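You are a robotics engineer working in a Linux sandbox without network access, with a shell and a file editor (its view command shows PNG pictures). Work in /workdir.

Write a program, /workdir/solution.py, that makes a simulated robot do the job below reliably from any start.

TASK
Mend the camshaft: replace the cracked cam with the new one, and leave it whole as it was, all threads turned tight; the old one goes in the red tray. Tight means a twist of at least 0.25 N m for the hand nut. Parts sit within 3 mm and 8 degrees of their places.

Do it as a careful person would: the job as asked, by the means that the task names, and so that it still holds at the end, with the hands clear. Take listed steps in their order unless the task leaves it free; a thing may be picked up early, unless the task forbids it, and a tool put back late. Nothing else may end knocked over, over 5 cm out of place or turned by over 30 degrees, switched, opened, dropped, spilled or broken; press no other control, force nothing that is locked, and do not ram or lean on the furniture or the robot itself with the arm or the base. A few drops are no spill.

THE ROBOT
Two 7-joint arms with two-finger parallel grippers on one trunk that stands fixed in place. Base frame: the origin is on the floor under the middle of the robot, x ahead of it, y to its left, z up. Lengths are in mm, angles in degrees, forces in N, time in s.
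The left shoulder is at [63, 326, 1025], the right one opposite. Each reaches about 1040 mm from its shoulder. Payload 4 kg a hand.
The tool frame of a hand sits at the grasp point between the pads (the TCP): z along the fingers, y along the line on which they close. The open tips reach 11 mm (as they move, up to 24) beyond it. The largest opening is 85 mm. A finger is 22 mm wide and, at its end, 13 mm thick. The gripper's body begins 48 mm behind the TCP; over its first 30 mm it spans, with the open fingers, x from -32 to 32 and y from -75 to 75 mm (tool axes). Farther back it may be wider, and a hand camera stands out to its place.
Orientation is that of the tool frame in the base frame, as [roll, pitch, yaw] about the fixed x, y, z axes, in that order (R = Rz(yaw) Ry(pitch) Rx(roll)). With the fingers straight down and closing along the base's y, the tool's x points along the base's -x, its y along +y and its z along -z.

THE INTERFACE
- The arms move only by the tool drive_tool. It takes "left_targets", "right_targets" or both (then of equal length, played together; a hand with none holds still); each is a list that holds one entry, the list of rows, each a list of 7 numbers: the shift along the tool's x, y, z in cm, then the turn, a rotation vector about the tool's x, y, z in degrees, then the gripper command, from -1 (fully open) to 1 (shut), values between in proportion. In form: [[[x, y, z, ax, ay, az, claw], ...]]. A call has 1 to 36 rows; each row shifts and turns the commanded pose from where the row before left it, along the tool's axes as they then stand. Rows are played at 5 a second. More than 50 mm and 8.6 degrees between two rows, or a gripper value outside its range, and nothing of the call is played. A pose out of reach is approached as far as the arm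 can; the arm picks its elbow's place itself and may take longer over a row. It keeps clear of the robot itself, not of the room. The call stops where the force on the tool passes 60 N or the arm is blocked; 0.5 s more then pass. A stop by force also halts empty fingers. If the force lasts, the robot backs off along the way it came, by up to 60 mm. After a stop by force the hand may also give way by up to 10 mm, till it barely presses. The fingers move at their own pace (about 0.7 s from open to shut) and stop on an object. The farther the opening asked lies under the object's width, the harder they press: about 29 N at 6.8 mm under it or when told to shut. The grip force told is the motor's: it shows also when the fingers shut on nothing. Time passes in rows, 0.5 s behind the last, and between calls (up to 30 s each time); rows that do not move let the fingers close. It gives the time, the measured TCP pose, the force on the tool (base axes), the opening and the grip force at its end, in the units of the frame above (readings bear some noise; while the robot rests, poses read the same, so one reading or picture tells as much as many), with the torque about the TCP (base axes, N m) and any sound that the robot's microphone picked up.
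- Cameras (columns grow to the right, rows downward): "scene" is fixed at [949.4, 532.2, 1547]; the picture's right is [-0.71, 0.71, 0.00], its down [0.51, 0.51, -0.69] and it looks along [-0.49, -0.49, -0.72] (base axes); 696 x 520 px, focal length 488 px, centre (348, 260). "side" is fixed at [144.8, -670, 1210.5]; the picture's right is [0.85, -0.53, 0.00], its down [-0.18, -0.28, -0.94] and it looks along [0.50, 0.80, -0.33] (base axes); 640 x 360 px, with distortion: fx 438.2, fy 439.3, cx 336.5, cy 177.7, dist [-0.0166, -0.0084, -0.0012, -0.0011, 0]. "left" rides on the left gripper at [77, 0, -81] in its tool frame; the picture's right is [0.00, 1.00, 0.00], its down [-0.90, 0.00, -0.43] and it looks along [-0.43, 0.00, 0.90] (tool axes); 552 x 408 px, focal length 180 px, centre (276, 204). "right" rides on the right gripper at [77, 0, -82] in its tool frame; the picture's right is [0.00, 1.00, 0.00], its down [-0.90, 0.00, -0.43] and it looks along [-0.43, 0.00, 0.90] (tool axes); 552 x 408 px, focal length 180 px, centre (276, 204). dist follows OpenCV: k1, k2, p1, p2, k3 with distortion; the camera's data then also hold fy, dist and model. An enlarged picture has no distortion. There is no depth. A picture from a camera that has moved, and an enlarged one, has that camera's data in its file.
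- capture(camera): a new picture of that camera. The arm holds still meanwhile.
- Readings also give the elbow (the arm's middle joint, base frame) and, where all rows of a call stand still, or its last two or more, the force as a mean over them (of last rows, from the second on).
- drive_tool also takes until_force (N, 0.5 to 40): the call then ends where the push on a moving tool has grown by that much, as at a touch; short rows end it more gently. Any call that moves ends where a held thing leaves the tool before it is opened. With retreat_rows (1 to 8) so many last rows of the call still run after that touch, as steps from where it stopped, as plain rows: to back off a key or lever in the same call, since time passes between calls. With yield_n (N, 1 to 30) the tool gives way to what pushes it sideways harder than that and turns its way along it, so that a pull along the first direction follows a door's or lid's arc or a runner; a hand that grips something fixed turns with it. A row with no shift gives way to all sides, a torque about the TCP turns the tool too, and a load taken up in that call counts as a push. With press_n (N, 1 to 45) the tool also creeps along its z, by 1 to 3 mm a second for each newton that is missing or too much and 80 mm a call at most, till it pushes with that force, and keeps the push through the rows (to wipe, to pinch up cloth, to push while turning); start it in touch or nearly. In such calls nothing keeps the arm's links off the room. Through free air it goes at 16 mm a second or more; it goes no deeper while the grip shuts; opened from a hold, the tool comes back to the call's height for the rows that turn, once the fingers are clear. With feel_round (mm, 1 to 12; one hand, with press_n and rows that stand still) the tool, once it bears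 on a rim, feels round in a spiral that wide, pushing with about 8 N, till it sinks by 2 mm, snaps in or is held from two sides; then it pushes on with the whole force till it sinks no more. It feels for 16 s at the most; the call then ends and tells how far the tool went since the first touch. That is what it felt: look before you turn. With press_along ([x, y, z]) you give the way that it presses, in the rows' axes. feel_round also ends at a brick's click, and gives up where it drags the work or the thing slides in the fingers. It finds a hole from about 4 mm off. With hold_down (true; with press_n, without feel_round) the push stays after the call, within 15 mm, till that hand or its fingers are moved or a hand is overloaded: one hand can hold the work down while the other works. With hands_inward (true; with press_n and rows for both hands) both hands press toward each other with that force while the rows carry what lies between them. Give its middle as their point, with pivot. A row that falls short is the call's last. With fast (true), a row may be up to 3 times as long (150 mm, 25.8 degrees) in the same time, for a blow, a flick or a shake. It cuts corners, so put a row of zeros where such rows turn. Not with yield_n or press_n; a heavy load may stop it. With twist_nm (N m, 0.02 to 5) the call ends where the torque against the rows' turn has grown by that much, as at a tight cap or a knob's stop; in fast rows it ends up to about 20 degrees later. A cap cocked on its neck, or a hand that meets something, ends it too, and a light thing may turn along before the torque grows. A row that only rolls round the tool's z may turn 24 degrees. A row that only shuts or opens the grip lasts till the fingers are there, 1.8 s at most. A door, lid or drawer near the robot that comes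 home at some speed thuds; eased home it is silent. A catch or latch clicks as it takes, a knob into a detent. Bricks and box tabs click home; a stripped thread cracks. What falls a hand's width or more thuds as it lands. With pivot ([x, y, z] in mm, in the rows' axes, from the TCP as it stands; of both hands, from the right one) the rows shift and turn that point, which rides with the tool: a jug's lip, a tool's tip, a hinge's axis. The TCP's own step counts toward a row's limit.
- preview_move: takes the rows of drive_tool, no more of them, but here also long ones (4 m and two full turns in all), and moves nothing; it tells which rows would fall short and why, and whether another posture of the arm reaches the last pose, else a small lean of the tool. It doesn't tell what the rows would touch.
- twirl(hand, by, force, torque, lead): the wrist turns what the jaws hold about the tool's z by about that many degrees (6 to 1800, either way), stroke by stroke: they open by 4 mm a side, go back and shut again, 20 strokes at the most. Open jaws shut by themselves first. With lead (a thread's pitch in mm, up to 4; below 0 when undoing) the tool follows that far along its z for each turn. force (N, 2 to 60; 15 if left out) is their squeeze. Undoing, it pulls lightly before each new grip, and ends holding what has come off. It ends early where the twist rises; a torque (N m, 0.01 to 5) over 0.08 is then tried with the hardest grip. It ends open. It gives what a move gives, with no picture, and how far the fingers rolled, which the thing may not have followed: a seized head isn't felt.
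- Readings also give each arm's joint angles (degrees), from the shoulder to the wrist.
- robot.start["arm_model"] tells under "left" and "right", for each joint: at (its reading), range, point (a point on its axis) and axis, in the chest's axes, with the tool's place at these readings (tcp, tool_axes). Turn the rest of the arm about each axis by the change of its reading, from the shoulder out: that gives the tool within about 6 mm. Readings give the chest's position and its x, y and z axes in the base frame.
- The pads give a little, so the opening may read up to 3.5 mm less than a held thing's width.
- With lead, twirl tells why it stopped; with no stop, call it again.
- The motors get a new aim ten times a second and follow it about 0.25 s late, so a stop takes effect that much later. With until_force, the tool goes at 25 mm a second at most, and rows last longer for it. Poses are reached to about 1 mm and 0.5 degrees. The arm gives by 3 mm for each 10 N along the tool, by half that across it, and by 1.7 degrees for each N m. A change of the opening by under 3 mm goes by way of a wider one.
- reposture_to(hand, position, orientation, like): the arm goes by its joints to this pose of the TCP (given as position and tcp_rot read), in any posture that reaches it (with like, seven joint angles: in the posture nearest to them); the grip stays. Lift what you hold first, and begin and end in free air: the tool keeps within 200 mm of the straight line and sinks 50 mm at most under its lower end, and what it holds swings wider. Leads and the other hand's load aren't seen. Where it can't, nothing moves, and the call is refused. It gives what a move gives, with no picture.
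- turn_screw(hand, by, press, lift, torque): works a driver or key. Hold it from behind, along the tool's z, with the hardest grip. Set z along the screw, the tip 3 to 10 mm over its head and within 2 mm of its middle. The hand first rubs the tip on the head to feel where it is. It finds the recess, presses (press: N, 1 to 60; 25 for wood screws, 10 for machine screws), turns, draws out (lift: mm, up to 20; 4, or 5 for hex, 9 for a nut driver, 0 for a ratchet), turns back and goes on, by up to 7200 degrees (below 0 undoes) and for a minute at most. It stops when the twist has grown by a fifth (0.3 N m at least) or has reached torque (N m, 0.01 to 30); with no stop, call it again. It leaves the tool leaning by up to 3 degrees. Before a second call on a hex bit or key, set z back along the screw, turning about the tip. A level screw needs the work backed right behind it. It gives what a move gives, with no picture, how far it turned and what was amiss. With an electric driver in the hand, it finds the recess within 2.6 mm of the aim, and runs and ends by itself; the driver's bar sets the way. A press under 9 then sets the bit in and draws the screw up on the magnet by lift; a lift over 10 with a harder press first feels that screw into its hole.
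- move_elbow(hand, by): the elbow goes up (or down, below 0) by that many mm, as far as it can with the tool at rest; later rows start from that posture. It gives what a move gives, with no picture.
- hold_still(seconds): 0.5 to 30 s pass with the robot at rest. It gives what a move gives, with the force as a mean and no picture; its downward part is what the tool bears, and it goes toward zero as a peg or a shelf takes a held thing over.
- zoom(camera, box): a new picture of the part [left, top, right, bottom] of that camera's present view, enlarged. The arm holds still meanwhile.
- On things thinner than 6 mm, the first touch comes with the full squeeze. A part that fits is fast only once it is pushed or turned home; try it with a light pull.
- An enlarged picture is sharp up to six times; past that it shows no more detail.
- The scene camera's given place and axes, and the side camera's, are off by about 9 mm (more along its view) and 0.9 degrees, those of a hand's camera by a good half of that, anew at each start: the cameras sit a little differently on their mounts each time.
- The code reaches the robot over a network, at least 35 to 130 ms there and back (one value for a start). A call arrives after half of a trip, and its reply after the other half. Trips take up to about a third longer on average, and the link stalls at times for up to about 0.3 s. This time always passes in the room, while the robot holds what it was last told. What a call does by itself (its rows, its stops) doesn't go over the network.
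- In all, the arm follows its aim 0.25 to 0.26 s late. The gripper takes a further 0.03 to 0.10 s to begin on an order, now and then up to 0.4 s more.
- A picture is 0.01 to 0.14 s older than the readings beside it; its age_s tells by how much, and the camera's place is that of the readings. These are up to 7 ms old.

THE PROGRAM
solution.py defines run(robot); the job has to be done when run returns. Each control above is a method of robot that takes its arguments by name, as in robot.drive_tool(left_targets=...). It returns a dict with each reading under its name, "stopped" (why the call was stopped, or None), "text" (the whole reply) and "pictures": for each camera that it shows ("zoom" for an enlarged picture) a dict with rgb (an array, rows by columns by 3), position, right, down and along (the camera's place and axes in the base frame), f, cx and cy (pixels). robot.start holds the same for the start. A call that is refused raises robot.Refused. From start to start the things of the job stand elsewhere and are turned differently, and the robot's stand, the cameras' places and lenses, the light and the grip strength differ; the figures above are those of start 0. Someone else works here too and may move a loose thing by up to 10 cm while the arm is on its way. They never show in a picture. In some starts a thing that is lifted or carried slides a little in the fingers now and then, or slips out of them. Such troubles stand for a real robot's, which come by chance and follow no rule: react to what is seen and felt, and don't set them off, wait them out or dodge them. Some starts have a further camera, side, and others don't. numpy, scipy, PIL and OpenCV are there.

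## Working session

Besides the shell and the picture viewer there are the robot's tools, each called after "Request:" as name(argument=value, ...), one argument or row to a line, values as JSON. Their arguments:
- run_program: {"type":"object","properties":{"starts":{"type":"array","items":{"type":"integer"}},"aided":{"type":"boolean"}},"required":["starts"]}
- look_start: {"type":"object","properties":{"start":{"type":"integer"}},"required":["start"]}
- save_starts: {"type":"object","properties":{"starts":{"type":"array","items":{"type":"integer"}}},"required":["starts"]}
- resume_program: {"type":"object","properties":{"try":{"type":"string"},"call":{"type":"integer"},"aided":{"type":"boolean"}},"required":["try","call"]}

Start 0 reads:
time: 0.0
left_position: [479.9, 255.2, 1077.8]
left_tcp_rot: [-180.0, 0.1, -179.9]
left_force: [0.2, 0.4, 0.3]
left_ft_torque: [-0.01, 0.0, -0.01]
left_opening: 85.1
left_finger_force: 0.1
left_joint angles: [140.8, -40.6, 87.8, 83.5, 40.9, 96.3, 131.7]
left_elbow: [276.0, 492.4, 1346.6]
right_position: [354.4, -125.9, 1170.5]
right_tcp_rot: [180.0, 0.0, 180.0]
right_force: [-0.7, -0.4, 0.7]
right_ft_torque: [0.02, -0.05, -0.01]
right_opening: 85.2
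right_finger_force: 0.1
right_joint angles: [31.9, 6.3, -3.0, 76.9, 0.3, 96.8, 145.2]
right_elbow: [100.2, -309.9, 1444.7]
chest position: [-0.0, -0.0, 1024.9]
chest axes: [[1.0, 0.0004, 0.0], [-0.0004, 1.0, 0.0], [0.0, 0.0, 1.0]]
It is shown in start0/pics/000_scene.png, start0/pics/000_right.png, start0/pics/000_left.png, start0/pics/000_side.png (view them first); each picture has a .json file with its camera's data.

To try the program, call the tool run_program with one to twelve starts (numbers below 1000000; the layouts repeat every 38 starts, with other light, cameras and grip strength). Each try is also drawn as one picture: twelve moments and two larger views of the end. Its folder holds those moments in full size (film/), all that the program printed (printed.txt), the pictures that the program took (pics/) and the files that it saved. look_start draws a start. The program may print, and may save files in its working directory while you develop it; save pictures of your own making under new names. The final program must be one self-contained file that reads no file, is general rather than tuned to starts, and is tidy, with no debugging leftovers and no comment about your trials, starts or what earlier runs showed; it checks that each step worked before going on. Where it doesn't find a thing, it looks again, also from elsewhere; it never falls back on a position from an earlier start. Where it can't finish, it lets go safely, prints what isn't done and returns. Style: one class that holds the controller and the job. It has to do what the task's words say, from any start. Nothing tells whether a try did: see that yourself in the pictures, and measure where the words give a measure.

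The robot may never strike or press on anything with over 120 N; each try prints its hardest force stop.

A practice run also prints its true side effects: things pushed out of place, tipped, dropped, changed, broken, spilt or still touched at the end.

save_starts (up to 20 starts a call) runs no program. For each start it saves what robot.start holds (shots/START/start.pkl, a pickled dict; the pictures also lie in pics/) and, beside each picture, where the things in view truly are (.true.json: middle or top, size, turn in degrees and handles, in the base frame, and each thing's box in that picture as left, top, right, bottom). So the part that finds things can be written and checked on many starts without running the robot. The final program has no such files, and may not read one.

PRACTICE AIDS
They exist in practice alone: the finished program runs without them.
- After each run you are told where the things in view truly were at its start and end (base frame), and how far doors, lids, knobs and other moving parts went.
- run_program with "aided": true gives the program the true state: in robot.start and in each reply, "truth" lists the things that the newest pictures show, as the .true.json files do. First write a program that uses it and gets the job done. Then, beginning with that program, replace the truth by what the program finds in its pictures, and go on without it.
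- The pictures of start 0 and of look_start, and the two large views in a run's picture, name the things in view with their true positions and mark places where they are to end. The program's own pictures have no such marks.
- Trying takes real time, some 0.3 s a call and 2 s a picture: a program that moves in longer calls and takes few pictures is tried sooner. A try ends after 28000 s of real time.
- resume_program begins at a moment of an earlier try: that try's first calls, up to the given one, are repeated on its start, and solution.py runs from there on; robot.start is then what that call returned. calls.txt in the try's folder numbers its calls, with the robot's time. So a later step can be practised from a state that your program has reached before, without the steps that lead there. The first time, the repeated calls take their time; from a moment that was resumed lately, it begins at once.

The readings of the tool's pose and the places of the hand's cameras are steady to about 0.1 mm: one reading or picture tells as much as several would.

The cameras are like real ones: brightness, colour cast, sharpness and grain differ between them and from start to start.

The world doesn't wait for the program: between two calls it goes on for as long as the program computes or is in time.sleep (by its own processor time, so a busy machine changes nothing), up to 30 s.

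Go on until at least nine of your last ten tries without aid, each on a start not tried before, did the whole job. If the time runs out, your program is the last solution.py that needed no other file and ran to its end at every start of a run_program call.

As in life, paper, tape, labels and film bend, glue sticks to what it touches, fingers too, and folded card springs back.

```bash
cd /workdir; ls -laR . | head -60; cat start0/pics/*.json; nproc; python3 -c "import cv2, scipy, numpy; print(cv2.__version__, scipy.__version__, numpy.__version__)"
```

```text
.:
total 16
drwxr-xr-x  4 agent agent 4096 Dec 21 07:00 .
drwxr-xr-x 22 root  root  4096 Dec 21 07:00 ..
drwxr-xr-x  2 agent agent 4096 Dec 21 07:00 pics
drwxr-xr-x  3 agent agent 4096 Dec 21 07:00 start0

./pics:
total 8
drwxr-xr-x 2 agent agent 4096 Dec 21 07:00 .
drwxr-xr-x 4 agent agent 4096 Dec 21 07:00 ..

./start0:
total 12
drwxr-xr-x 3 agent agent 4096 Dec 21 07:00 .
drwxr-xr-x 4 agent agent 4096 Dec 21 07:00 ..
drwxr-xr-x 2 agent agent 4096 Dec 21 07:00 pics

./start0/pics:
total 1356
drwxr-xr-x 2 agent agent   4096 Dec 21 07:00 .
drwxr-xr-x 3 agent agent   4096 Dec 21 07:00 ..
-rw-r--r-- 1 agent agent    191 Jan  1  1970 000_left.json
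-rw-r--r-- 1 agent agent 263559 Jan  1  1970 000_left.png
-rw-r--r-- 1 agent agent    194 Jan  1  1970 000_right.json
-rw-r--r-- 1 agent agent 281198 Jan  1  1970 000_right.png
-rw-r--r-- 1 agent agent    195 Jan  1  1970 000_scene.json
-rw-r--r-- 1 agent agent 505173 Jan  1  1970 000_scene.png
-rw-r--r-- 1 agent agent    277 Jan  1  1970 000_side.json
-rw-r--r-- 1 agent agent 303491 Jan  1  1970 000_side.png
{"position": [402.1, 255.5, 1159.6], "right": [-0.0017, 1.0, -0.0], "down": [0.9023, 0.0015, 0.4309], "along": [0.4309, 0.0006, -0.9023], "f": 179.7, "cx": 276.0, "cy": 204.0, "age_s": 0.043}{"position": [277.2, -126.0, 1252.2], "right": [-0.0008, 1.0, 0.0006], "down": [0.9029, 0.0004, 0.4299], "along": [0.4299, 0.0009, -0.9029], "f": 179.7, "cx": 276.0, "cy": 204.0, "age_s": 0.025}{"position": [949.4, 532.2, 1547.0], "right": [-0.709, 0.7052, 0.0], "down": [0.5108, 0.5136, -0.6895], "along": [-0.4862, -0.4889, -0.7243], "f": 487.5, "cx": 348.0, "cy": 260.0, "age_s": 0.034}{"position": [144.8, -670.0, 1210.5], "right": [0.8491, -0.5283, 0.0], "down": [-0.1752, -0.2816, -0.9434], "along": [0.4984, 0.801, -0.3316], "f": 438.2, "cx": 336.5, "cy": 177.7, "fy": 439.3, "dist": [-0.0166, -0.0084, -0.0012, -0.0011, 0], "model": "radial", "age_s": 0.046}2
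4.12.0 1.16.1 2.3.5
```

View /workdir/start0/pics/000_scene.png

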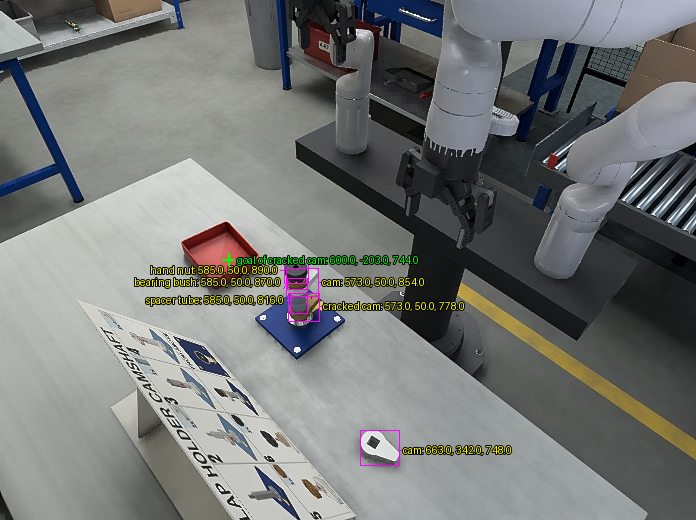

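View /workdir/start0/pics/000_right.png

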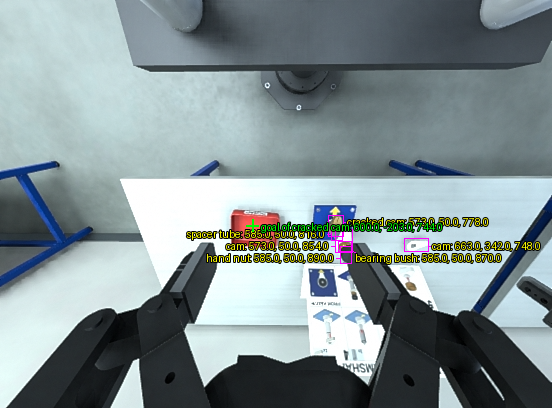

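View /workdir/start0/pics/000_left.png

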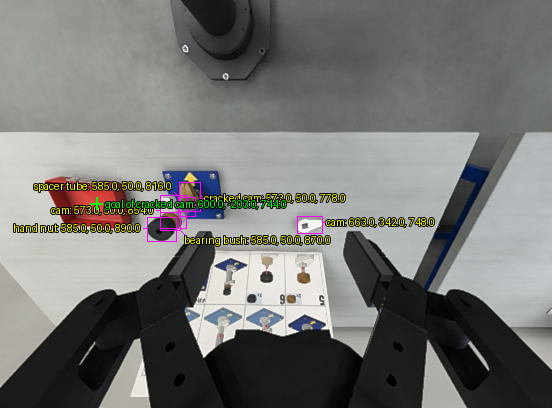

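View /workdir/start0/pics/000_side.png

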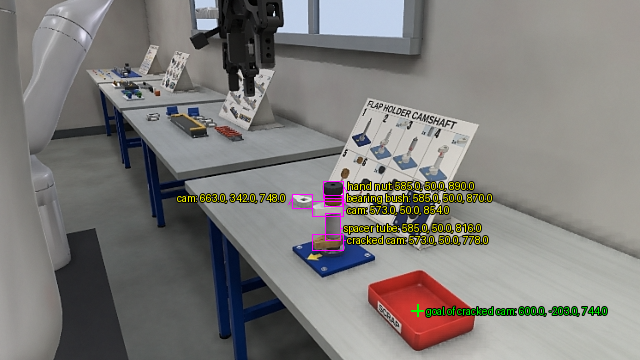

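Request:
save_starts(
  starts=[0,1,2,3,4,5,6,7,8,9,10,11,12,13,14,15,16,17,18,19],
)

```text
shots/0: start.pkl, pics/000_scene.true.json, pics/000_right.true.json, pics/000_left.true.json, pics/000_side.true.json
shots/1: start.pkl, pics/000_scene.true.json, pics/000_right.true.json, pics/000_left.true.json, pics/000_side.true.json
shots/2: start.pkl, pics/000_scene.true.json, pics/000_right.true.json, pics/000_left.true.json, pics/000_side.true.json
shots/3: start.pkl, pics/000_scene.true.json, pics/000_right.true.json, pics/000_left.true.json, pics/000_side.true.json
shots/4: start.pkl, pics/000_scene.true.json, pics/000_right.true.json, pics/000_left.true.json, pics/000_side.true.json
shots/5: start.pkl, pics/000_scene.true.json, pics/000_right.true.json, pics/000_left.true.json, pics/000_side.true.json
shots/6: start.pkl, pics/000_scene.true.json, pics/000_right.true.json, pics/000_left.true.json, pics/000_side.true.json
shots/7: start.pkl, pics/000_scene.true.json, pics/000_right.true.json, pics/000_left.true.json, pics/000_side.true.json
shots/8: start.pkl, pics/000_scene.true.json, pics/000_right.true.json, pics/000_left.true.json, pics/000_side.true.json
shots/9: start.pkl, pics/000_scene.true.json, pics/000_right.true.json, pics/000_left.true.json, pics/000_side.true.json
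shots/10: start.pkl, pics/000_scene.true.json, pics/000_right.true.json, pics/000_left.true.json, pics/000_side.true.json
shots/11: start.pkl, pics/000_scene.true.json, pics/000_right.true.json, pics/000_left.true.json, pics/000_side.true.json
shots/12: start.pkl, pics/000_scene.true.json, pics/000_right.true.json, pics/000_left.true.json, pics/000_side.true.json
shots/13: start.pkl, pics/000_scene.true.json, pics/000_right.true.json, pics/000_left.true.json, pics/000_side.true.json
shots/14: start.pkl, pics/000_scene.true.json, pics/000_right.true.json, pics/000_left.true.json, pics/000_side.true.json
shots/15: start.pkl, pics/000_scene.true.json, pics/000_right.true.json, pics/000_left.true.json, pics/000_side.true.json
shots/16: start.pkl, pics/000_scene.true.json, pics/000_right.true.json, pics/000_left.true.json, pics/000_side.true.json
shots/17: start.pkl, pics/000_scene.true.json, pics/000_right.true.json, pics/000_left.true.json, pics/000_side.true.json
shots/18: start.pkl, pics/000_scene.true.json, pics/000_right.true.json, pics/000_left.true.json, pics/000_side.true.json
shots/19: start.pkl, pics/000_scene.true.json, pics/000_right.true.json, pics/000_left.true.json, pics/000_side.true.json
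```

```bash
cd /workdir; ls shots/0 shots/0/pics; cat shots/0/pics/000_scene.true.json; echo; python3 -c "
import pickle
s=pickle.load(open('shots/0/start.pkl','rb'))
for k,v in s.items():
    if k=='pictures':
        for c,p in v.items(): print(c,{a:(b if a!='rgb' else b.shape) for a,b in p.items()})
    else: print(k,repr(v))
"
```

```text
shots/0:
pics
start.pkl

shots/0/pics:
000_left.json
000_left.png
000_left.true.json
000_right.json
000_right.png
000_right.true.json
000_scene.json
000_scene.png
000_scene.true.json
000_side.json
000_side.png
000_side.true.json
{"time_s": 0.0, "things": [{"name": "cam", "centre": [663.0, 342.0, 748.0], "size": [42.0, 66.0, 16.0], "yaw": -168.0, "tilt": 0, "foot_top_z": [740.0, 756.0], "box": [360, 430, 399, 465]}, {"name": "spacer tube", "centre": [585.0, 50.0, 816.0], "size": [30.0, 30.0, 60.0], "yaw": -90.0, "tilt": 0, "foot_top_z": [786.0, 846.0], "box": [290, 293, 307, 313]}, {"name": "cam", "centre": [573.0, 50.0, 854.0], "size": [42.0, 66.0, 16.0], "yaw": -90.0, "tilt": 0, "foot_top_z": [846.0, 862.0], "box": [286, 268, 318, 296]}, {"name": "bearing bush", "centre": [585.0, 50.0, 870.0], "size": [36.0, 36.0, 16.0], "yaw": -90.0, "tilt": 0, "foot_top_z": [862.0, 878.0], "box": [287, 278, 307, 289]}, {"name": "hand nut", "centre": [585.0, 50.0, 890.0], "size": [42.0, 42.0, 24.0], "yaw": -90.0, "tilt": 0, "foot_top_z": [878.0, 902.0], "box": [284, 259, 308, 283]}, {"name": "cracked cam", "centre": [573.0, 50.0, 778.0], "size": [42.0, 66.0, 16.0], "yaw": -90.0, "tilt": 0, "foot_top_z": [770.0, 786.0], "box": [288, 293, 319, 321]}, {"name": "worn tray", "top": [600.0, -203.0, 744.0], "size": [144.0, 114.0], "yaw": -96.0}]}
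stopped None
text 'time: 0.0\nleft_position: [479.9, 255.2, 1077.8]\nleft_tcp_rot: [-180.0, 0.1, -179.9]\nleft_force: [0.2, 0.4, 0.3]\nleft_ft_torque: [-0.01, 0.0, -0.01]\nleft_opening: 85.1\nleft_finger_force: 0.1\nleft_joint angles: [140.8, -40.6, 87.8, 83.5, 40.9, 96.3, 131.7]\nleft_elbow: [276.0, 492.4, 1346.6]\nright_position: [354.4, -125.9, 1170.5]\nright_tcp_rot: [180.0, 0.0, 180.0]\nright_force: [-0.7, -0.4, 0.7]\nright_ft_torque: [0.02, -0.05, -0.01]\nright_opening: 85.2\nright_finger_force: 0.1\nright_joint angles: [31.9, 6.3, -3.0, 76.9, 0.3, 96.8, 145.2]\nright_elbow: [100.2, -309.9, 1444.7]\nchest position: [-0.0, -0.0, 1024.9]\nchest axes: [[1.0, 0.0004, 0.0], [-0.0004, 1.0, 0.0], [0.0, 0.0, 1.0]]'
time 0.0
left_position [479.9, 255.2, 1077.8]
left_tcp_rot [-180.0, 0.1, -179.9]
left_force [0.2, 0.4, 0.3]
left_ft_torque [-0.01, 0.0, -0.01]
left_opening 85.1
left_finger_force 0.1
left_joint angles [140.8, -40.6, 87.8, 83.5, 40.9, 96.3, 131.7]
left_elbow [276.0, 492.4, 1346.6]
right_position [354.4, -125.9, 1170.5]
right_tcp_rot [180.0, 0.0, 180.0]
right_force [-0.7, -0.4, 0.7]
right_ft_torque [0.02, -0.05, -0.01]
right_opening 85.2
right_finger_force 0.1
right_joint angles [31.9, 6.3, -3.0, 76.9, 0.3, 96.8, 145.2]
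right_elbow [100.2, -309.9, 1444.7]
chest position [-0.0, -0.0, 1024.9]
chest axes [[1.0, 0.0004, 0.0], [-0.0004, 1.0, 0.0], [0.0, 0.0, 1.0]]
scene {'position': array([ 949.4,  532.2, 1547. ]), 'right': array([-0.709 ,  0.7052,  0.    ]), 'down': array([ 0.5108,  0.5136, -0.6895]), 'along': array([-0.4862, -0.4889, -0.7243]), 'f': 487.5, 'cx': 348.0, 'cy': 260.0, 'age_s': 0.034, 'rgb': (520, 696, 3)}
right {'position': array([ 277.2, -126. , 1252.2]), 'right': array([-8.e-04,  1.e+00,  6.e-04]), 'down': array([9.029e-01, 4.000e-04, 4.299e-01]), 'along': array([ 4.299e-01,  9.000e-04, -9.029e-01]), 'f': 179.7, 'cx': 276.0, 'cy': 204.0, 'age_s': 0.025, 'rgb': (408, 552, 3)}
left {'position': array([ 402.1,  255.5, 1159.6]), 'right': array([-0.0017,  1.    , -0.    ]), 'down': array([0.9023, 0.0015, 0.4309]), 'along': array([ 4.309e-01,  6.000e-04, -9.023e-01]), 'f': 179.7, 'cx': 276.0, 'cy': 204.0, 'age_s': 0.043, 'rgb': (408, 552, 3)}
side {'position': array([ 144.8, -670. , 1210.5]), 'right': array([ 0.8491, -0.5283,  0.    ]), 'down': array([-0.1752, -0.2816, -0.9434]), 'along': array([ 0.4984,  0.801 , -0.3316]), 'f': 438.2, 'cx': 336.5, 'cy': 177.7, 'fy': 439.3, 'dist': array([-0.0166, -0.0084, -0.0012, -0.0011,  0.    ]), 'model': 'radial', 'age_s': 0.046, 'rgb': (360, 640, 3)}
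arm_model {'left': {'at': [140.76, -40.63, 87.78, 83.52, 40.93, 96.28, 131.72], 'range': [[-175.0, 175.0], [-126.0, 126.0], [-175.0, 175.0], [2.0, 145.0], [-175.0, 175.0], [-117.0, 117.0], [-175.0, 175.0]], 'point': [[60.0, 330.0, -128.4], [63.4, 325.8, 0.0], [173.5, 407.6, 159.7], [275.7, 491.4, 323.5], [409.9, 334.1, 350.7], [479.9, 255.5, 362.4], [480.0, 255.2, 195.0]], 'axis': [[0.0, 0.0, -1.0], [0.6326, -0.7745, 0.0], [0.5043, 0.4119, 0.759], [0.6119, 0.4498, -0.6507], [0.6624, -0.7409, 0.1107], [0.7455, 0.6666, 0.0005], [0.0013, -0.0006, -1.0]], 'slides': [False, False, False, False, False, False, False], 'tcp': [480.2, 255.1, 52.9], 'tool_axes': [[-1.0, -0.0014, -0.0013], [-0.0014, 1.0, -0.0006], [0.0013, -0.0006, -1.0]]}, 'right': {'at': [31.9, 6.33, -3.03, 76.91, 0.33, 96.76, 145.15], 'range': [[-175.0, 175.0], [-126.0, 126.0], [-175.0, 175.0], [2.0, 145.0], [-175.0, 175.0], [-117.0, 117.0], [-175.0, 175.0]], 'point': [[60.0, -330.0, -128.4], [62.8, -334.6, 0.0], [85.9, -327.7, 209.1], [101.9, -310.2, 418.2], [268.1, -186.7, 442.8], [354.3, -126.4, 455.3], [354.2, -126.2, 287.9]], 'axis': [[0.0, 0.0, 1.0], [-0.5285, 0.8489, 0.0], [-0.0936, -0.0583, -0.9939], [-0.5723, 0.82, 0.0058], [-0.8147, -0.5677, -0.1179], [-0.5717, 0.8204, 0.0002], [0.0, -0.0002, 1.0]], 'slides': [False, False, False, False, False, False, False], 'tcp': [354.2, -126.2, 145.8], 'tool_axes': [[-1.0, -0.0004, 0.0], [-0.0004, 1.0, 0.0002], [0.0, 0.0002, -1.0]]}}
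```

Request:
save_starts(
  starts=[20,21,22,23,24,25,26,27,28,29,30,31,32,33,34,35,36,37],
)

```text
shots/20: start.pkl, pics/000_scene.true.json, pics/000_right.true.json, pics/000_left.true.json, pics/000_side.true.json
shots/21: start.pkl, pics/000_scene.true.json, pics/000_right.true.json, pics/000_left.true.json, pics/000_side.true.json
shots/22: start.pkl, pics/000_scene.true.json, pics/000_right.true.json, pics/000_left.true.json, pics/000_side.true.json
shots/23: start.pkl, pics/000_scene.true.json, pics/000_right.true.json, pics/000_left.true.json, pics/000_side.true.json
shots/24: start.pkl, pics/000_scene.true.json, pics/000_right.true.json, pics/000_left.true.json, pics/000_side.true.json
shots/25: start.pkl, pics/000_scene.true.json, pics/000_right.true.json, pics/000_left.true.json, pics/000_side.true.json
shots/26: start.pkl, pics/000_scene.true.json, pics/000_right.true.json, pics/000_left.true.json, pics/000_side.true.json
shots/27: start.pkl, pics/000_scene.true.json, pics/000_right.true.json, pics/000_left.true.json, pics/000_side.true.json
shots/28: start.pkl, pics/000_scene.true.json, pics/000_right.true.json, pics/000_left.true.json, pics/000_side.true.json
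shots/29: start.pkl, pics/000_scene.true.json, pics/000_right.true.json, pics/000_left.true.json, pics/000_side.true.json
shots/30: start.pkl, pics/000_scene.true.json, pics/000_right.true.json, pics/000_left.true.json, pics/000_side.true.json
shots/31: start.pkl, pics/000_scene.true.json, pics/000_right.true.json, pics/000_left.true.json, pics/000_side.true.json
shots/32: start.pkl, pics/000_scene.true.json, pics/000_right.true.json, pics/000_left.true.json, pics/000_side.true.json
shots/33: start.pkl, pics/000_scene.true.json, pics/000_right.true.json, pics/000_left.true.json, pics/000_side.true.json
shots/34: start.pkl, pics/000_scene.true.json, pics/000_right.true.json, pics/000_left.true.json, pics/000_side.true.json
shots/35: start.pkl, pics/000_scene.true.json, pics/000_right.true.json, pics/000_left.true.json, pics/000_side.true.json
shots/36: start.pkl, pics/000_scene.true.json, pics/000_right.true.json, pics/000_left.true.json, pics/000_side.true.json
shots/37: start.pkl, pics/000_scene.true.json, pics/000_right.true.json, pics/000_left.true.json, pics/000_side.true.json
```

```bash
cd /workdir; python3 -c "
import pickle,json,glob
for i in range(38):
    s=pickle.load(open(f'shots/{i}/start.pkl','rb'))
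    th={}
    allt=[]
    for f in sorted(glob.glob(f'shots/{i}/pics/*.true.json')):
        for t in json.load(open(f))['things']:
            key=(t['name'],tuple(t.get('centre',t.get('top'))))
            th[key]=t
    print(i,'L',s['left_position'],s['left_tcp_rot'],'R',s['right_position'],s['right_tcp_rot'],'chest',s['chest position'],s['chest axes'][0],list(s['pictures']))
    print('    scene',s['pictures']['scene']['position'],s['pictures']['scene']['along'],s['pictures']['scene']['f'],s['pictures']['scene']['rgb'].shape, s['pictures']['left']['f'],s['pictures']['left']['rgb'].shape)
    print('    ','; '.join(f\"{k[0]} {list(map(int,k[1]))} {list(map(int,t['size']))} y{int(t['yaw'])}\" for k,t in sorted(th.items(),key=lambda kt:kt[0][1][2])))
"
```

```text
0 L [479.9, 255.2, 1077.8] [-180.0, 0.1, -179.9] R [354.4, -125.9, 1170.5] [180.0, 0.0, 180.0] chest [-0.0, -0.0, 1024.9] [1.0, 0.0004, 0.0] ['scene', 'right', 'left', 'side']
    scene [ 949.4  532.2 1547. ] [-0.4862 -0.4889 -0.7243] 487.5 (520, 696, 3) 179.7 (408, 552, 3)
     worn tray [600, -203, 744] [144, 114] y-96; cam [663, 342, 748] [42, 66, 16] y-168; cracked cam [573, 50, 778] [42, 66, 16] y-90; spacer tube [585, 50, 816] [30, 30, 60] y-90; cam [573, 50, 854] [42, 66, 16] y-90; bearing bush [585, 50, 870] [36, 36, 16] y-90; hand nut [585, 50, 890] [42, 42, 24] y-90
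1 L [406.5, 215.2, 1121.3] [-179.9, 0.1, -179.9] R [361.9, -103.1, 1152.8] [180.0, 0.0, 180.0] chest [0.1, 0.0, 1024.7] [1.0, 0.0004, 0.0] ['scene', 'right', 'left', 'side']
    scene [ 269.  -668.7 1376. ] [ 0.3638  0.7816 -0.5067] 653.6 (520, 696, 3) 179.7 (408, 552, 3)
     worn tray [692, -198, 744] [144, 114] y-97; cam [594, 260, 748] [42, 66, 16] y-109; cracked cam [623, 50, 778] [42, 66, 16] y-90; spacer tube [635, 50, 816] [30, 30, 60] y-90; cam [623, 50, 854] [42, 66, 16] y-90; bearing bush [635, 50, 870] [36, 36, 16] y-90; hand nut [635, 50, 890] [42, 42, 24] y-90
2 L [434.4, 150.6, 1141.0] [-180.0, 0.0, 180.0] R [378.4, -261.9, 1142.1] [-180.0, 0.0, 180.0] chest [0.0, 0.1, 1024.9] [1.0, 0.0004, 0.0] ['scene', 'right', 'left', 'side']
    scene [  451.7 -1033.1  1673.6] [ 0.0251  0.758  -0.6518] 714.3 (520, 696, 3) 179.7 (408, 552, 3)
     worn tray [485, -307, 744] [144, 114] y-103; cam [587, 224, 748] [42, 66, 16] y-31; red tray [485, -307, 757] [150, 120, 35] y-103; cracked cam [523, -100, 778] [42, 66, 16] y-90; spacer tube [535, -100, 816] [30, 30, 60] y-90; cam [523, -100, 854] [42, 66, 16] y-90; bearing bush [535, -100, 870] [36, 36, 16] y-90; hand nut [535, -100, 890] [42, 42, 24] y-90
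3 L [453.0, 78.9, 1108.4] [-179.9, 0.0, -179.9] R [391.1, -242.7, 1181.2] [179.9, 0.1, 180.0] chest [0.0, 0.1, 1024.8] [1.0, 0.0004, 0.0] ['scene', 'right', 'left', 'side']
    scene [ 298.9 -735.9 1518.6] [ 0.3536  0.6663 -0.6565] 694.2 (520, 696, 3) 179.7 (408, 552, 3)
     worn tray [712, -363, 744] [144, 114] y-84; cam [730, 59, 748] [42, 66, 16] y79; cracked cam [623, -100, 778] [42, 66, 16] y-90; spacer tube [635, -100, 816] [30, 30, 60] y-90; cam [623, -100, 854] [42, 66, 16] y-90; bearing bush [635, -100, 870] [36, 36, 16] y-90; hand nut [635, -100, 890] [42, 42, 24] y-90
4 L [462.7, 285.8, 1096.8] [180.0, 0.1, -179.9] R [437.7, -140.8, 1123.6] [180.0, 0.0, -179.9] chest [-0.2, 0.1, 1024.7] [1.0, 0.0004, 0.0] ['scene', 'right', 'left', 'side']
    scene [-307.7 -626.5 1744.7] [ 0.6189  0.4829 -0.6195] 714.3 (520, 696, 3) 179.7 (408, 552, 3)
     worn tray [492, -234, 744] [144, 114] y-74; cam [441, 341, 748] [42, 66, 16] y-10; red tray [492, -234, 757] [150, 120, 35] y-74; cracked cam [473, 50, 778] [42, 66, 16] y-90; spacer tube [485, 50, 816] [30, 30, 60] y-90; cam [473, 50, 854] [42, 66, 16] y-90; bearing bush [485, 50, 870] [36, 36, 16] y-90; camshaft leaflet [760, 287, 873] [420, 193, 265] y-103; hand nut [485, 50, 890] [42, 42, 24] y-90
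5 L [427.6, 169.0, 1090.5] [-179.9, 0.1, -179.9] R [439.7, -134.4, 1133.5] [-180.0, 0.0, 180.0] chest [-0.2, 0.2, 1024.8] [1.0, 0.0004, 0.0] ['scene', 'right', 'left', 'side']
    scene [ 332.3 -662.3 1402.5] [ 0.3588  0.7342 -0.5764] 559.8 (520, 696, 3) 179.7 (408, 552, 3)
     worn tray [692, -277, 744] [144, 114] y-84; cam [661, 339, 748] [42, 66, 16] y-10; cracked cam [673, 50, 778] [42, 66, 16] y-90; spacer tube [685, 50, 816] [30, 30, 60] y-90; cam [673, 50, 854] [42, 66, 16] y-90; bearing bush [685, 50, 870] [36, 36, 16] y-90; hand nut [685, 50, 890] [42, 42, 24] y-90
6 L [363.2, 98.8, 1148.5] [-180.0, 0.0, -179.9] R [405.8, -216.3, 1127.5] [-180.0, 0.0, 180.0] chest [0.0, -0.0, 1024.6] [1.0, 0.0004, 0.0] ['scene', 'right', 'left', 'side']
    scene [ 382.5  741.6 1905.5] [ 0.2459 -0.595  -0.7652] 714.3 (520, 696, 3) 179.7 (408, 552, 3)
     worn tray [747, -357, 744] [144, 114] y-121; cam [789, 253, 748] [42, 66, 16] y113; cracked cam [673, -100, 778] [42, 66, 16] y-90; spacer tube [685, -100, 816] [30, 30, 60] y-90; cam [673, -100, 854] [42, 66, 16] y-90; bearing bush [685, -100, 870] [36, 36, 16] y-90; hand nut [685, -100, 890] [42, 42, 24] y-90
7 L [416.6, 194.6, 1130.3] [180.0, 0.0, -180.0] R [400.9, -225.4, 1167.5] [-180.0, 0.1, -180.0] chest [-0.1, 0.2, 1024.9] [1.0, 0.0004, 0.0] ['scene', 'right', 'left', 'side']
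    scene [ 446.3 -742.6 1869.2] [ 0.1949  0.5791 -0.7916] 714.3 (520, 696, 3) 179.7 (408, 552, 3)
     worn tray [687, -223, 744] [144, 114] y-76; cam [645, 258, 748] [42, 66, 16] y129; cracked cam [673, -50, 778] [42, 66, 16] y-90; spacer tube [685, -50, 816] [30, 30, 60] y-90; cam [673, -50, 854] [42, 66, 16] y-90; bearing bush [685, -50, 870] [36, 36, 16] y-90; hand nut [685, -50, 890] [42, 42, 24] y-90
8 L [410.8, 206.7, 1101.5] [-180.0, 0.0, -180.0] R [423.8, -178.2, 1156.2] [180.0, 0.0, -180.0] chest [0.0, -0.1, 1024.8] [1.0, 0.0004, 0.0] ['scene', 'right', 'left', 'side']
    scene [ 236.3 -664.1 1391.8] [ 0.3502  0.7622 -0.5444] 636.3 (520, 696, 3) 179.7 (408, 552, 3)
     worn tray [536, -185, 744] [144, 114] y-94; cam [623, 145, 748] [42, 66, 16] y49; red tray [536, -185, 757] [150, 120, 35] y-94; cracked cam [573, 0, 778] [42, 66, 16] y-90; spacer tube [585, 0, 816] [30, 30, 60] y-90; cam [573, 0, 854] [42, 66, 16] y-90; bearing bush [585, 0, 870] [36, 36, 16] y-90; hand nut [585, 0, 890] [42, 42, 24] y-90
9 L [428.0, 167.8, 1102.2] [180.0, 0.0, 180.0] R [394.8, -235.9, 1175.9] [179.9, 0.1, -180.0] chest [-0.1, 0.1, 1024.7] [1.0, 0.0, 0.0] ['scene', 'right', 'left', 'side']
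    scene [ 458.9 -777.9 1412.8] [ 0.213   0.7886 -0.5769] 609.7 (520, 696, 3) 179.7 (408, 552, 3)
     worn tray [753, -299, 744] [144, 114] y-98; cam [658, 177, 748] [42, 66, 16] y-115; cracked cam [623, -50, 778] [42, 66, 16] y-90; spacer tube [635, -50, 816] [30, 30, 60] y-90; cam [623, -50, 854] [42, 66, 16] y-90; bearing bush [635, -50, 870] [36, 36, 16] y-90; hand nut [635, -50, 890] [42, 42, 24] y-90
10 L [542.3, 35.4, 1132.3] [-180.0, 0.0, -179.9] R [367.9, -275.9, 1153.6] [180.0, 0.0, -180.0] chest [-0.1, -0.1, 1024.9] [1.0, 0.0004, 0.0] ['scene', 'right', 'left', 'side']
    scene [ 358.2 -649.2 1574.1] [ 0.1073  0.616  -0.7804] 672.9 (520, 696, 3) 179.7 (408, 552, 3)
     worn tray [449, -271, 744] [144, 114] y-95; cam [390, -89, 748] [42, 66, 16] y-20; red tray [449, -271, 757] [150, 120, 35] y-95; cracked cam [473, -100, 778] [42, 66, 16] y-90; spacer tube [485, -100, 816] [30, 30, 60] y-90; cam [473, -100, 854] [42, 66, 16] y-90; bearing bush [485, -100, 870] [36, 36, 16] y-90; camshaft leaflet [838, 51, 873] [420, 193, 265] y-72; hand nut [485, -100, 890] [42, 42, 24] y-90
11 L [429.3, 164.9, 1104.7] [-180.0, 0.0, 180.0] R [421.5, -184.3, 1077.2] [180.0, 0.0, -180.0] chest [0.1, 0.0, 1024.7] [1.0, 0.0004, 0.0] ['scene', 'right', 'left', 'side']
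    scene [ 199.4 -637.7 1346.8] [ 0.3786  0.7469 -0.5465] 705.2 (520, 696, 3) 179.7 (408, 552, 3)
     worn tray [560, -182, 744] [144, 114] y-67; cam [540, 177, 748] [42, 66, 16] y39; red tray [560, -182, 757] [150, 120, 35] y-67; cracked cam [523, 50, 778] [42, 66, 16] y-90; spacer tube [535, 50, 816] [30, 30, 60] y-90; cam [523, 50, 854] [42, 66, 16] y-90; bearing bush [535, 50, 870] [36, 36, 16] y-90; hand nut [535, 50, 890] [42, 42, 24] y-90
12 L [451.5, 87.8, 1096.1] [180.0, 0.0, 180.0] R [332.9, -174.8, 1178.8] [-180.0, 0.0, -180.0] chest [0.1, -0.1, 1024.8] [1.0, 0.0, 0.0] ['scene', 'right', 'left', 'side']
    scene [ 752.4  715.3 1928.6] [-0.2083 -0.5194 -0.8287] 714.3 (520, 696, 3) 179.7 (408, 552, 3)
     worn tray [550, -284, 744] [144, 114] y-62; cam [505, 85, 748] [42, 66, 16] y-35; cracked cam [523, -50, 778] [42, 66, 16] y-90; spacer tube [535, -50, 816] [30, 30, 60] y-90; cam [523, -50, 854] [42, 66, 16] y-90; bearing bush [535, -50, 870] [36, 36, 16] y-90; camshaft leaflet [762, 188, 873] [420, 193, 265] y-90; hand nut [535, -50, 890] [42, 42, 24] y-90
13 L [456.5, 54.3, 1143.3] [180.0, 0.0, -179.9] R [442.5, -315.7, 1115.3] [180.0, 0.1, -180.0] chest [-0.1, 0.0, 1024.9] [1.0, 0.0004, 0.0] ['scene', 'right', 'left', 'side']
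    scene [ 1.8000e+00 -1.1335e+03  2.1188e+03] [ 0.3176  0.5903 -0.7421] 714.3 (520, 696, 3) 179.7 (408, 552, 3)
     worn tray [618, -334, 744] [144, 114] y-111; cam [642, -59, 748] [42, 66, 16] y64; red tray [618, -334, 757] [150, 120, 35] y-111; cracked cam [523, -100, 778] [42, 66, 16] y-90; spacer tube [535, -100, 816] [30, 30, 60] y-90; cam [523, -100, 854] [42, 66, 16] y-90; bearing bush [535, -100, 870] [36, 36, 16] y-90; hand nut [535, -100, 890] [42, 42, 24] y-90
14 L [388.7, 492.0, 1166.0] [-180.0, 0.0, -180.0] R [371.7, 58.5, 1141.7] [179.9, 0.1, 180.0] chest [-0.0, 0.1, 1024.9] [1.0, 0.0, 0.0] ['scene', 'right', 'left', 'side']
    scene [-198.5  681.2 1473.4] [ 0.7455 -0.2576 -0.6147] 714.3 (520, 696, 3) 179.7 (408, 552, 3)
     worn tray [697, 208, 744] [144, 114] y-62; cam [361, 546, 748] [42, 66, 16] y10; cracked cam [440, 440, 778] [42, 66, 16] y-45; spacer tube [449, 449, 816] [30, 30, 60] y-45; cam [440, 440, 854] [42, 66, 16] y-45; bearing bush [449, 449, 870] [36, 36, 16] y-45; camshaft leaflet [578, 680, 873] [420, 193, 265] y-61; hand nut [449, 449, 890] [42, 42, 24] y-45
15 L [355.1, 124.0, 1165.5] [180.0, 0.0, 180.0] R [414.6, -199.2, 1151.3] [-180.0, 0.0, 180.0] chest [0.1, 0.1, 1024.8] [1.0, 0.0004, 0.0] ['scene', 'right', 'left', 'side']
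    scene [  70.5  664.  1887.2] [ 0.3793 -0.503  -0.7766] 714.3 (520, 696, 3) 179.7 (408, 552, 3)
     worn tray [561, -163, 744] [144, 114] y-92; cam [473, 131, 748] [42, 66, 16] y-28; red tray [561, -163, 757] [150, 120, 35] y-92; cracked cam [523, 0, 778] [42, 66, 16] y-90; spacer tube [535, 0, 816] [30, 30, 60] y-90; cam [523, 0, 854] [42, 66, 16] y-90; bearing bush [535, 0, 870] [36, 36, 16] y-90; hand nut [535, 0, 890] [42, 42, 24] y-90
16 L [453.3, 76.2, 1091.2] [-180.0, 0.0, 180.0] R [398.5, -229.8, 1098.6] [-180.0, 0.1, -179.9] chest [-0.0, -0.1, 1024.7] [1.0, 0.0004, 0.0] ['scene', 'right', 'left', 'side']
    scene [ 496.5 -818.6 1456.2] [ 0.0033  0.7616 -0.6481] 533.1 (520, 696, 3) 179.7 (408, 552, 3)
     worn tray [564, -351, 744] [144, 114] y-54; cam [572, 122, 748] [42, 66, 16] y-172; red tray [564, -351, 757] [150, 120, 35] y-54; cracked cam [473, -50, 778] [42, 66, 16] y-90; spacer tube [485, -50, 816] [30, 30, 60] y-90; cam [473, -50, 854] [42, 66, 16] y-90; bearing bush [485, -50, 870] [36, 36, 16] y-90; hand nut [485, -50, 890] [42, 42, 24] y-90
17 L [425.1, 174.8, 1150.9] [-180.0, 0.0, -180.0] R [474.6, -264.9, 1087.3] [-180.0, 0.1, -180.0] chest [-0.1, 0.1, 1024.7] [1.0, 0.0, 0.0] ['scene', 'right', 'left', 'side']
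    scene [ 252.7 -785.9 1390.2] [ 0.2921  0.7495 -0.594 ] 666.8 (520, 696, 3) 179.7 (408, 552, 3)
     worn tray [537, -341, 744] [144, 114] y-94; cam [660, 194, 748] [42, 66, 16] y25; red tray [537, -341, 757] [150, 120, 35] y-94; cracked cam [573, -50, 778] [42, 66, 16] y-90; spacer tube [585, -50, 816] [30, 30, 60] y-90; cam [573, -50, 854] [42, 66, 16] y-90; bearing bush [585, -50, 870] [36, 36, 16] y-90; hand nut [585, -50, 890] [42, 42, 24] y-90
18 L [439.3, 135.8, 1138.0] [180.0, 0.0, -180.0] R [476.0, -262.1, 1078.0] [180.0, 0.1, 180.0] chest [-0.1, 0.0, 1024.7] [1.0, 0.0004, 0.0] ['scene', 'right', 'left', 'side']
    scene [ -43.6  870.9 1621.1] [ 0.5222 -0.6102 -0.5958] 714.3 (520, 696, 3) 179.7 (408, 552, 3)
     worn tray [678, -255, 744] [144, 114] y-113; cam [539, 145, 748] [42, 66, 16] y81; red tray [678, -255, 757] [150, 120, 35] y-113; cracked cam [573, -50, 778] [42, 66, 16] y-90; spacer tube [585, -50, 816] [30, 30, 60] y-90; cam [573, -50, 854] [42, 66, 16] y-90; bearing bush [585, -50, 870] [36, 36, 16] y-90; hand nut [585, -50, 890] [42, 42, 24] y-90
19 L [420.3, 186.4, 1122.3] [-180.0, 0.0, -180.0] R [439.0, -136.6, 1103.7] [180.0, 0.0, 180.0] chest [0.1, 0.1, 1024.9] [1.0, 0.0004, 0.0] ['scene', 'right', 'left', 'side']
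    scene [ 586.3 -695.9 1488.5] [ 0.0027  0.7225 -0.6914] 551.2 (520, 696, 3) 179.7 (408, 552, 3)
     worn tray [650, -269, 744] [144, 114] y-94; cam [586, 269, 748] [42, 66, 16] y-158; red tray [650, -269, 757] [150, 120, 35] y-94; cracked cam [623, 0, 778] [42, 66, 16] y-90; spacer tube [635, 0, 816] [30, 30, 60] y-90; cam [623, 0, 854] [42, 66, 16] y-90; bearing bush [635, 0, 870] [36, 36, 16] y-90; hand nut [635, 0, 890] [42, 42, 24] y-90
20 L [367.8, 79.3, 1169.7] [180.0, 0.0, -180.0] R [392.8, -239.4, 1108.3] [179.9, 0.1, -180.0] chest [-0.1, 0.2, 1024.7] [1.0, 0.0004, 0.0] ['scene', 'right', 'left', 'side']
    scene [ 216.5  592.6 1474.3] [ 0.4601 -0.6917 -0.5566] 676.2 (520, 696, 3) 179.7 (408, 552, 3)
     worn tray [624, -305, 744] [144, 114] y-56; cam [519, -148, 748] [42, 66, 16] y20; red tray [624, -305, 757] [150, 120, 35] y-56; cracked cam [573, -50, 778] [42, 66, 16] y-90; spacer tube [585, -50, 816] [30, 30, 60] y-90; cam [573, -50, 854] [42, 66, 16] y-90; bearing bush [585, -50, 870] [36, 36, 16] y-90; hand nut [585, -50, 890] [42, 42, 24] y-90
21 L [370.9, 62.5, 1156.5] [180.0, 0.0, 180.0] R [392.2, -240.6, 1116.8] [179.9, 0.1, -180.0] chest [-0.1, -0.0, 1024.8] [1.0, 0.0004, 0.0] ['scene', 'right', 'left', 'side']
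    scene [ 288.2 -823.4 1386.3] [ 0.3592  0.7741 -0.5213] 658.8 (520, 696, 3) 179.7 (408, 552, 3)
     worn tray [713, -358, 744] [144, 114] y-117; cam [605, 94, 748] [42, 66, 16] y-155; cracked cam [573, -100, 778] [42, 66, 16] y-90; spacer tube [585, -100, 816] [30, 30, 60] y-90; cam [573, -100, 854] [42, 66, 16] y-90; bearing bush [585, -100, 870] [36, 36, 16] y-90; hand nut [585, -100, 890] [42, 42, 24] y-90
22 L [342.3, 155.9, 1175.0] [180.0, 0.0, -180.0] R [428.6, -166.7, 1122.7] [180.0, 0.0, -179.9] chest [-0.0, 0.0, 1024.9] [1.0, 0.0004, 0.0] ['scene', 'right', 'left', 'side']
    scene [ 180.1 -731.7 1392.2] [ 0.4135  0.7189 -0.5587] 555.6 (520, 696, 3) 179.7 (408, 552, 3)
     worn tray [542, -328, 744] [144, 114] y-70; cam [601, 163, 748] [42, 66, 16] y-126; red tray [542, -328, 757] [150, 120, 35] y-70; cracked cam [573, 0, 778] [42, 66, 16] y-90; spacer tube [585, 0, 816] [30, 30, 60] y-90; cam [573, 0, 854] [42, 66, 16] y-90; bearing bush [585, 0, 870] [36, 36, 16] y-90; hand nut [585, 0, 890] [42, 42, 24] y-90
23 L [346.1, 147.1, 1167.2] [180.0, 0.0, -180.0] R [431.8, -158.4, 1096.4] [179.9, 0.1, -180.0] chest [-0.0, 0.0, 1024.7] [1.0, 0.0, 0.0] ['scene', 'right', 'left', 'side']
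    scene [ 287.3 -838.4 1737. ] [ 0.2937  0.6749 -0.6769] 714.3 (520, 696, 3) 179.7 (408, 552, 3)
     worn tray [737, -194, 744] [144, 114] y-101; cam [604, 125, 748] [42, 66, 16] y139; cracked cam [623, 0, 778] [42, 66, 16] y-90; spacer tube [635, 0, 816] [30, 30, 60] y-90; cam [623, 0, 854] [42, 66, 16] y-90; bearing bush [635, 0, 870] [36, 36, 16] y-90; hand nut [635, 0, 890] [42, 42, 24] y-90
24 L [356.2, 120.4, 1178.6] [-180.0, 0.0, -180.0] R [422.3, -181.7, 1138.9] [-180.0, 0.0, -180.0] chest [0.1, 0.2, 1024.9] [1.0, 0.0004, 0.0] ['scene', 'right', 'left', 'side']
    scene [ 322.3  565.8 1553.6] [ 0.3025 -0.6305 -0.7148] 651.3 (520, 696, 3) 179.7 (408, 552, 3)
     worn tray [528, -246, 744] [144, 114] y-81; cam [566, 189, 748] [42, 66, 16] y79; red tray [528, -246, 757] [150, 120, 35] y-81; cracked cam [573, -50, 778] [42, 66, 16] y-90; spacer tube [585, -50, 816] [30, 30, 60] y-90; cam [573, -50, 854] [42, 66, 16] y-90; bearing bush [585, -50, 870] [36, 36, 16] y-90; hand nut [585, -50, 890] [42, 42, 24] y-90
25 L [394.2, 236.7, 1154.7] [-180.0, 0.0, 180.0] R [437.6, -141.1, 1092.5] [-180.0, 0.0, 180.0] chest [0.1, 0.1, 1024.8] [1.0, 0.0004, 0.0] ['scene', 'right', 'left', 'side']
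    scene [ 355.5 -686.4 1382.4] [ 0.2568  0.8073 -0.5314] 602.0 (520, 696, 3) 179.7 (408, 552, 3)
     worn tray [616, -172, 744] [144, 114] y-63; cam [537, 249, 748] [42, 66, 16] y-62; red tray [616, -172, 757] [150, 120, 35] y-63; cracked cam [573, 100, 778] [42, 66, 16] y-90; spacer tube [585, 100, 816] [30, 30, 60] y-90; cam [573, 100, 854] [42, 66, 16] y-90; bearing bush [585, 100, 870] [36, 36, 16] y-90; hand nut [585, 100, 890] [42, 42, 24] y-90
26 L [345.5, 148.8, 1164.3] [-180.0, 0.0, -180.0] R [434.7, -149.5, 1125.4] [-180.0, 0.0, 180.0] chest [0.0, 0.0, 1024.7] [1.0, 0.0004, 0.0] ['scene', 'right', 'left', 'side']
    scene [ 246.3  601.8 1558.5] [ 0.3822 -0.6086 -0.6953] 714.3 (520, 696, 3) 179.7 (408, 552, 3)
     worn tray [652, -162, 744] [144, 114] y-58; cam [612, 193, 748] [42, 66, 16] y-127; red tray [652, -162, 757] [150, 120, 35] y-58; cracked cam [573, 50, 778] [42, 66, 16] y-90; spacer tube [585, 50, 816] [30, 30, 60] y-90; cam [573, 50, 854] [42, 66, 16] y-90; bearing bush [585, 50, 870] [36, 36, 16] y-90; hand nut [585, 50, 890] [42, 42, 24] y-90
27 L [477.4, 259.2, 1084.4] [-180.0, 0.0, 180.0] R [363.6, -95.9, 1179.0] [180.0, 0.0, -180.0] chest [0.0, 0.2, 1024.9] [1.0, 0.0, 0.0] ['scene', 'right', 'left', 'side']
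    scene [ 298.3 -929.6 1637.9] [ 0.2749  0.7523 -0.5987] 714.3 (520, 696, 3) 179.7 (408, 552, 3)
     worn tray [610, -207, 744] [144, 114] y-91; cam [705, 177, 748] [42, 66, 16] y-169; cracked cam [623, 50, 778] [42, 66, 16] y-90; spacer tube [635, 50, 816] [30, 30, 60] y-90; cam [623, 50, 854] [42, 66, 16] y-90; bearing bush [635, 50, 870] [36, 36, 16] y-90; hand nut [635, 50, 890] [42, 42, 24] y-90
28 L [360.8, 106.1, 1173.1] [-180.0, 0.0, -180.0] R [420.2, -186.4, 1146.4] [-180.0, 0.0, 180.0] chest [-0.2, 0.1, 1024.9] [1.0, 0.0004, 0.0] ['scene', 'right', 'left', 'side']
    scene [  85.  -974.9 1595.2] [ 0.3182  0.7614 -0.5648] 714.3 (520, 696, 3) 179.7 (408, 552, 3)
     worn tray [505, -256, 744] [144, 114] y-78; cam [461, 161, 748] [42, 66, 16] y45; red tray [505, -256, 757] [150, 120, 35] y-78; cracked cam [473, 0, 778] [42, 66, 16] y-90; spacer tube [485, 0, 816] [30, 30, 60] y-90; cam [473, 0, 854] [42, 66, 16] y-90; bearing bush [485, 0, 870] [36, 36, 16] y-90; hand nut [485, 0, 890] [42, 42, 24] y-90
29 L [392.5, 239.5, 1111.0] [180.0, 0.0, -180.0] R [370.9, -62.5, 1136.2] [-180.0, 0.0, 180.0] chest [-0.1, -0.0, 1024.7] [1.0, 0.0004, 0.0] ['scene', 'right', 'left', 'side']
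    scene [ 161.4 -630.8 1425.4] [ 0.3699  0.7226 -0.584 ] 574.9 (520, 696, 3) 179.7 (408, 552, 3)
     worn tray [552, -227, 744] [144, 114] y-110; cam [483, 258, 748] [42, 66, 16] y131; cracked cam [523, 100, 778] [42, 66, 16] y-90; spacer tube [535, 100, 816] [30, 30, 60] y-90; cam [523, 100, 854] [42, 66, 16] y-90; bearing bush [535, 100, 870] [36, 36, 16] y-90; hand nut [535, 100, 890] [42, 42, 24] y-90
30 L [374.5, 394.0, 1186.2] [-180.0, 0.0, -180.0] R [376.1, 20.9, 1121.9] [179.9, 0.1, 179.9] chest [0.1, 0.0, 1024.8] [1.0, 0.0, 0.0] ['scene', 'right', 'left', 'side']
    scene [-557.7  648.1 1639.7] [ 0.7729 -0.216  -0.5966] 714.3 (520, 696, 3) 179.7 (408, 552, 3)
     worn tray [647, 289, 744] [144, 114] y-53; cam [276, 617, 748] [42, 66, 16] y-133; cracked cam [405, 476, 778] [42, 66, 16] y-45; spacer tube [414, 484, 816] [30, 30, 60] y-45; cam [405, 476, 854] [42, 66, 16] y-45; bearing bush [414, 484, 870] [36, 36, 16] y-45; hand nut [414, 484, 890] [42, 42, 24] y-45
31 L [402.1, 223.3, 1153.0] [180.0, 0.0, -180.0] R [427.0, -170.8, 1129.1] [180.0, 0.0, 180.0] chest [-0.1, -0.0, 1024.6] [1.0, 0.0004, 0.0] ['scene', 'right', 'left', 'side']
    scene [ 378.4 -616.9 1511.8] [ 0.2165  0.695  -0.6856] 613.7 (520, 696, 3) 179.7 (408, 552, 3)
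     worn tray [607, -202, 744] [144, 114] y-129; cam [599, 202, 748] [42, 66, 16] y-177; red tray [607, -202, 757] [150, 120, 35] y-129; cracked cam [573, 50, 778] [42, 66, 16] y-90; spacer tube [585, 50, 816] [30, 30, 60] y-90; cam [573, 50, 854] [42, 66, 16] y-90; bearing bush [585, 50, 870] [36, 36, 16] y-90; hand nut [585, 50, 890] [42, 42, 24] y-90
32 L [446.9, 108.3, 1129.2] [180.0, 0.0, -179.9] R [384.2, -253.3, 1125.3] [-180.0, 0.1, 180.0] chest [-0.1, 0.0, 1024.8] [1.0, 0.0004, 0.0] ['scene', 'right', 'left', 'side']
    scene [  285.7 -1383.3  1739.4] [ 0.1561  0.8359 -0.5262] 714.3 (520, 696, 3) 179.7 (408, 552, 3)
     worn tray [508, -224, 744] [144, 114] y-94; cam [478, 149, 748] [42, 66, 16] y-177; red tray [508, -224, 757] [150, 120, 35] y-94; cracked cam [523, -50, 778] [42, 66, 16] y-90; spacer tube [535, -50, 816] [30, 30, 60] y-90; cam [523, -50, 854] [42, 66, 16] y-90; bearing bush [535, -50, 870] [36, 36, 16] y-90; hand nut [535, -50, 890] [42, 42, 24] y-90
33 L [416.5, 195.0, 1101.2] [180.0, 0.0, -179.9] R [345.5, -149.3, 1174.9] [-180.0, 0.0, -180.0] chest [-0.0, 0.0, 1024.9] [1.0, 0.0004, 0.0] ['scene', 'right', 'left', 'side']
    scene [ 322.4 -641.8 1654.8] [ 0.1946  0.5801 -0.791 ] 644.1 (520, 696, 3) 179.7 (408, 552, 3)
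     worn tray [607, -332, 744] [144, 114] y-125; cam [512, 135, 748] [42, 66, 16] y-104; cracked cam [523, 0, 778] [42, 66, 16] y-90; spacer tube [535, 0, 816] [30, 30, 60] y-90; cam [523, 0, 854] [42, 66, 16] y-90; bearing bush [535, 0, 870] [36, 36, 16] y-90; hand nut [535, 0, 890] [42, 42, 24] y-90
34 L [370.9, 62.6, 1167.2] [-180.0, 0.0, -180.0] R [432.8, -328.6, 1127.0] [180.0, 0.0, -180.0] chest [0.2, 0.2, 1024.9] [1.0, 0.0004, 0.0] ['scene', 'right', 'left', 'side']
    scene [ 569.8  597.6 1374.8] [ 0.0651 -0.8275 -0.5577] 593.8 (520, 696, 3) 179.7 (408, 552, 3)
     worn tray [672, -362, 744] [144, 114] y-73; cam [678, 113, 748] [42, 66, 16] y109; red tray [672, -362, 757] [150, 120, 35] y-73; cracked cam [623, -100, 778] [42, 66, 16] y-90; spacer tube [635, -100, 816] [30, 30, 60] y-90; cam [623, -100, 854] [42, 66, 16] y-90; bearing bush [635, -100, 870] [36, 36, 16] y-90; hand nut [635, -100, 890] [42, 42, 24] y-90
35 L [439.3, 135.9, 1139.4] [-180.0, 0.0, 180.0] R [424.3, -176.9, 1094.7] [180.0, 0.0, -180.0] chest [0.1, 0.0, 1024.7] [1.0, 0.0004, 0.0] ['scene', 'right', 'left', 'side']
    scene [ 259.4  732.1 1409.8] [ 0.2385 -0.7777 -0.5817] 714.3 (520, 696, 3) 179.7 (408, 552, 3)
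     worn tray [465, -202, 744] [144, 114] y-122; cam [442, 120, 748] [42, 66, 16] y-44; red tray [465, -202, 757] [150, 120, 35] y-122; cracked cam [473, 0, 778] [42, 66, 16] y-90; spacer tube [485, 0, 816] [30, 30, 60] y-90; cam [473, 0, 854] [42, 66, 16] y-90; bearing bush [485, 0, 870] [36, 36, 16] y-90; camshaft leaflet [734, 178, 873] [420, 193, 265] y-88; hand nut [485, 0, 890] [42, 42, 24] y-90
36 L [355.6, 122.9, 1150.2] [-180.0, 0.0, -180.0] R [412.2, -203.9, 1159.6] [-180.0, 0.0, -180.0] chest [-0.0, -0.2, 1024.9] [1.0, 0.0, 0.0] ['scene', 'right', 'left', 'side']
    scene [ 302.7  559.9 1604.6] [ 0.4016 -0.5786 -0.7099] 704.7 (520, 696, 3) 179.7 (408, 552, 3)
     worn tray [741, -329, 744] [144, 114] y-123; cam [621, 174, 748] [42, 66, 16] y-75; cracked cam [623, 0, 778] [42, 66, 16] y-90; spacer tube [635, 0, 816] [30, 30, 60] y-90; cam [623, 0, 854] [42, 66, 16] y-90; bearing bush [635, 0, 870] [36, 36, 16] y-90; hand nut [635, 0, 890] [42, 42, 24] y-90
37 L [423.9, 178.0, 1129.2] [-179.9, 0.1, -180.0] R [418.1, -191.6, 1127.6] [180.0, 0.0, 180.0] chest [0.0, -0.1, 1024.7] [1.0, 0.0004, 0.0] ['scene', 'right', 'left', 'side']
    scene [ 489.7  502.6 1562.1] [ 0.1237 -0.6383 -0.7598] 708.7 (520, 696, 3) 179.7 (408, 552, 3)
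     worn tray [570, -258, 744] [144, 114] y-86; cam [622, 119, 748] [42, 66, 16] y-18; red tray [570, -258, 757] [150, 120, 35] y-86; cracked cam [573, 0, 778] [42, 66, 16] y-90; spacer tube [585, 0, 816] [30, 30, 60] y-90; cam [573, 0, 854] [42, 66, 16] y-90; bearing bush [585, 0, 870] [36, 36, 16] y-90; hand nut [585, 0, 890] [42, 42, 24] y-90
```

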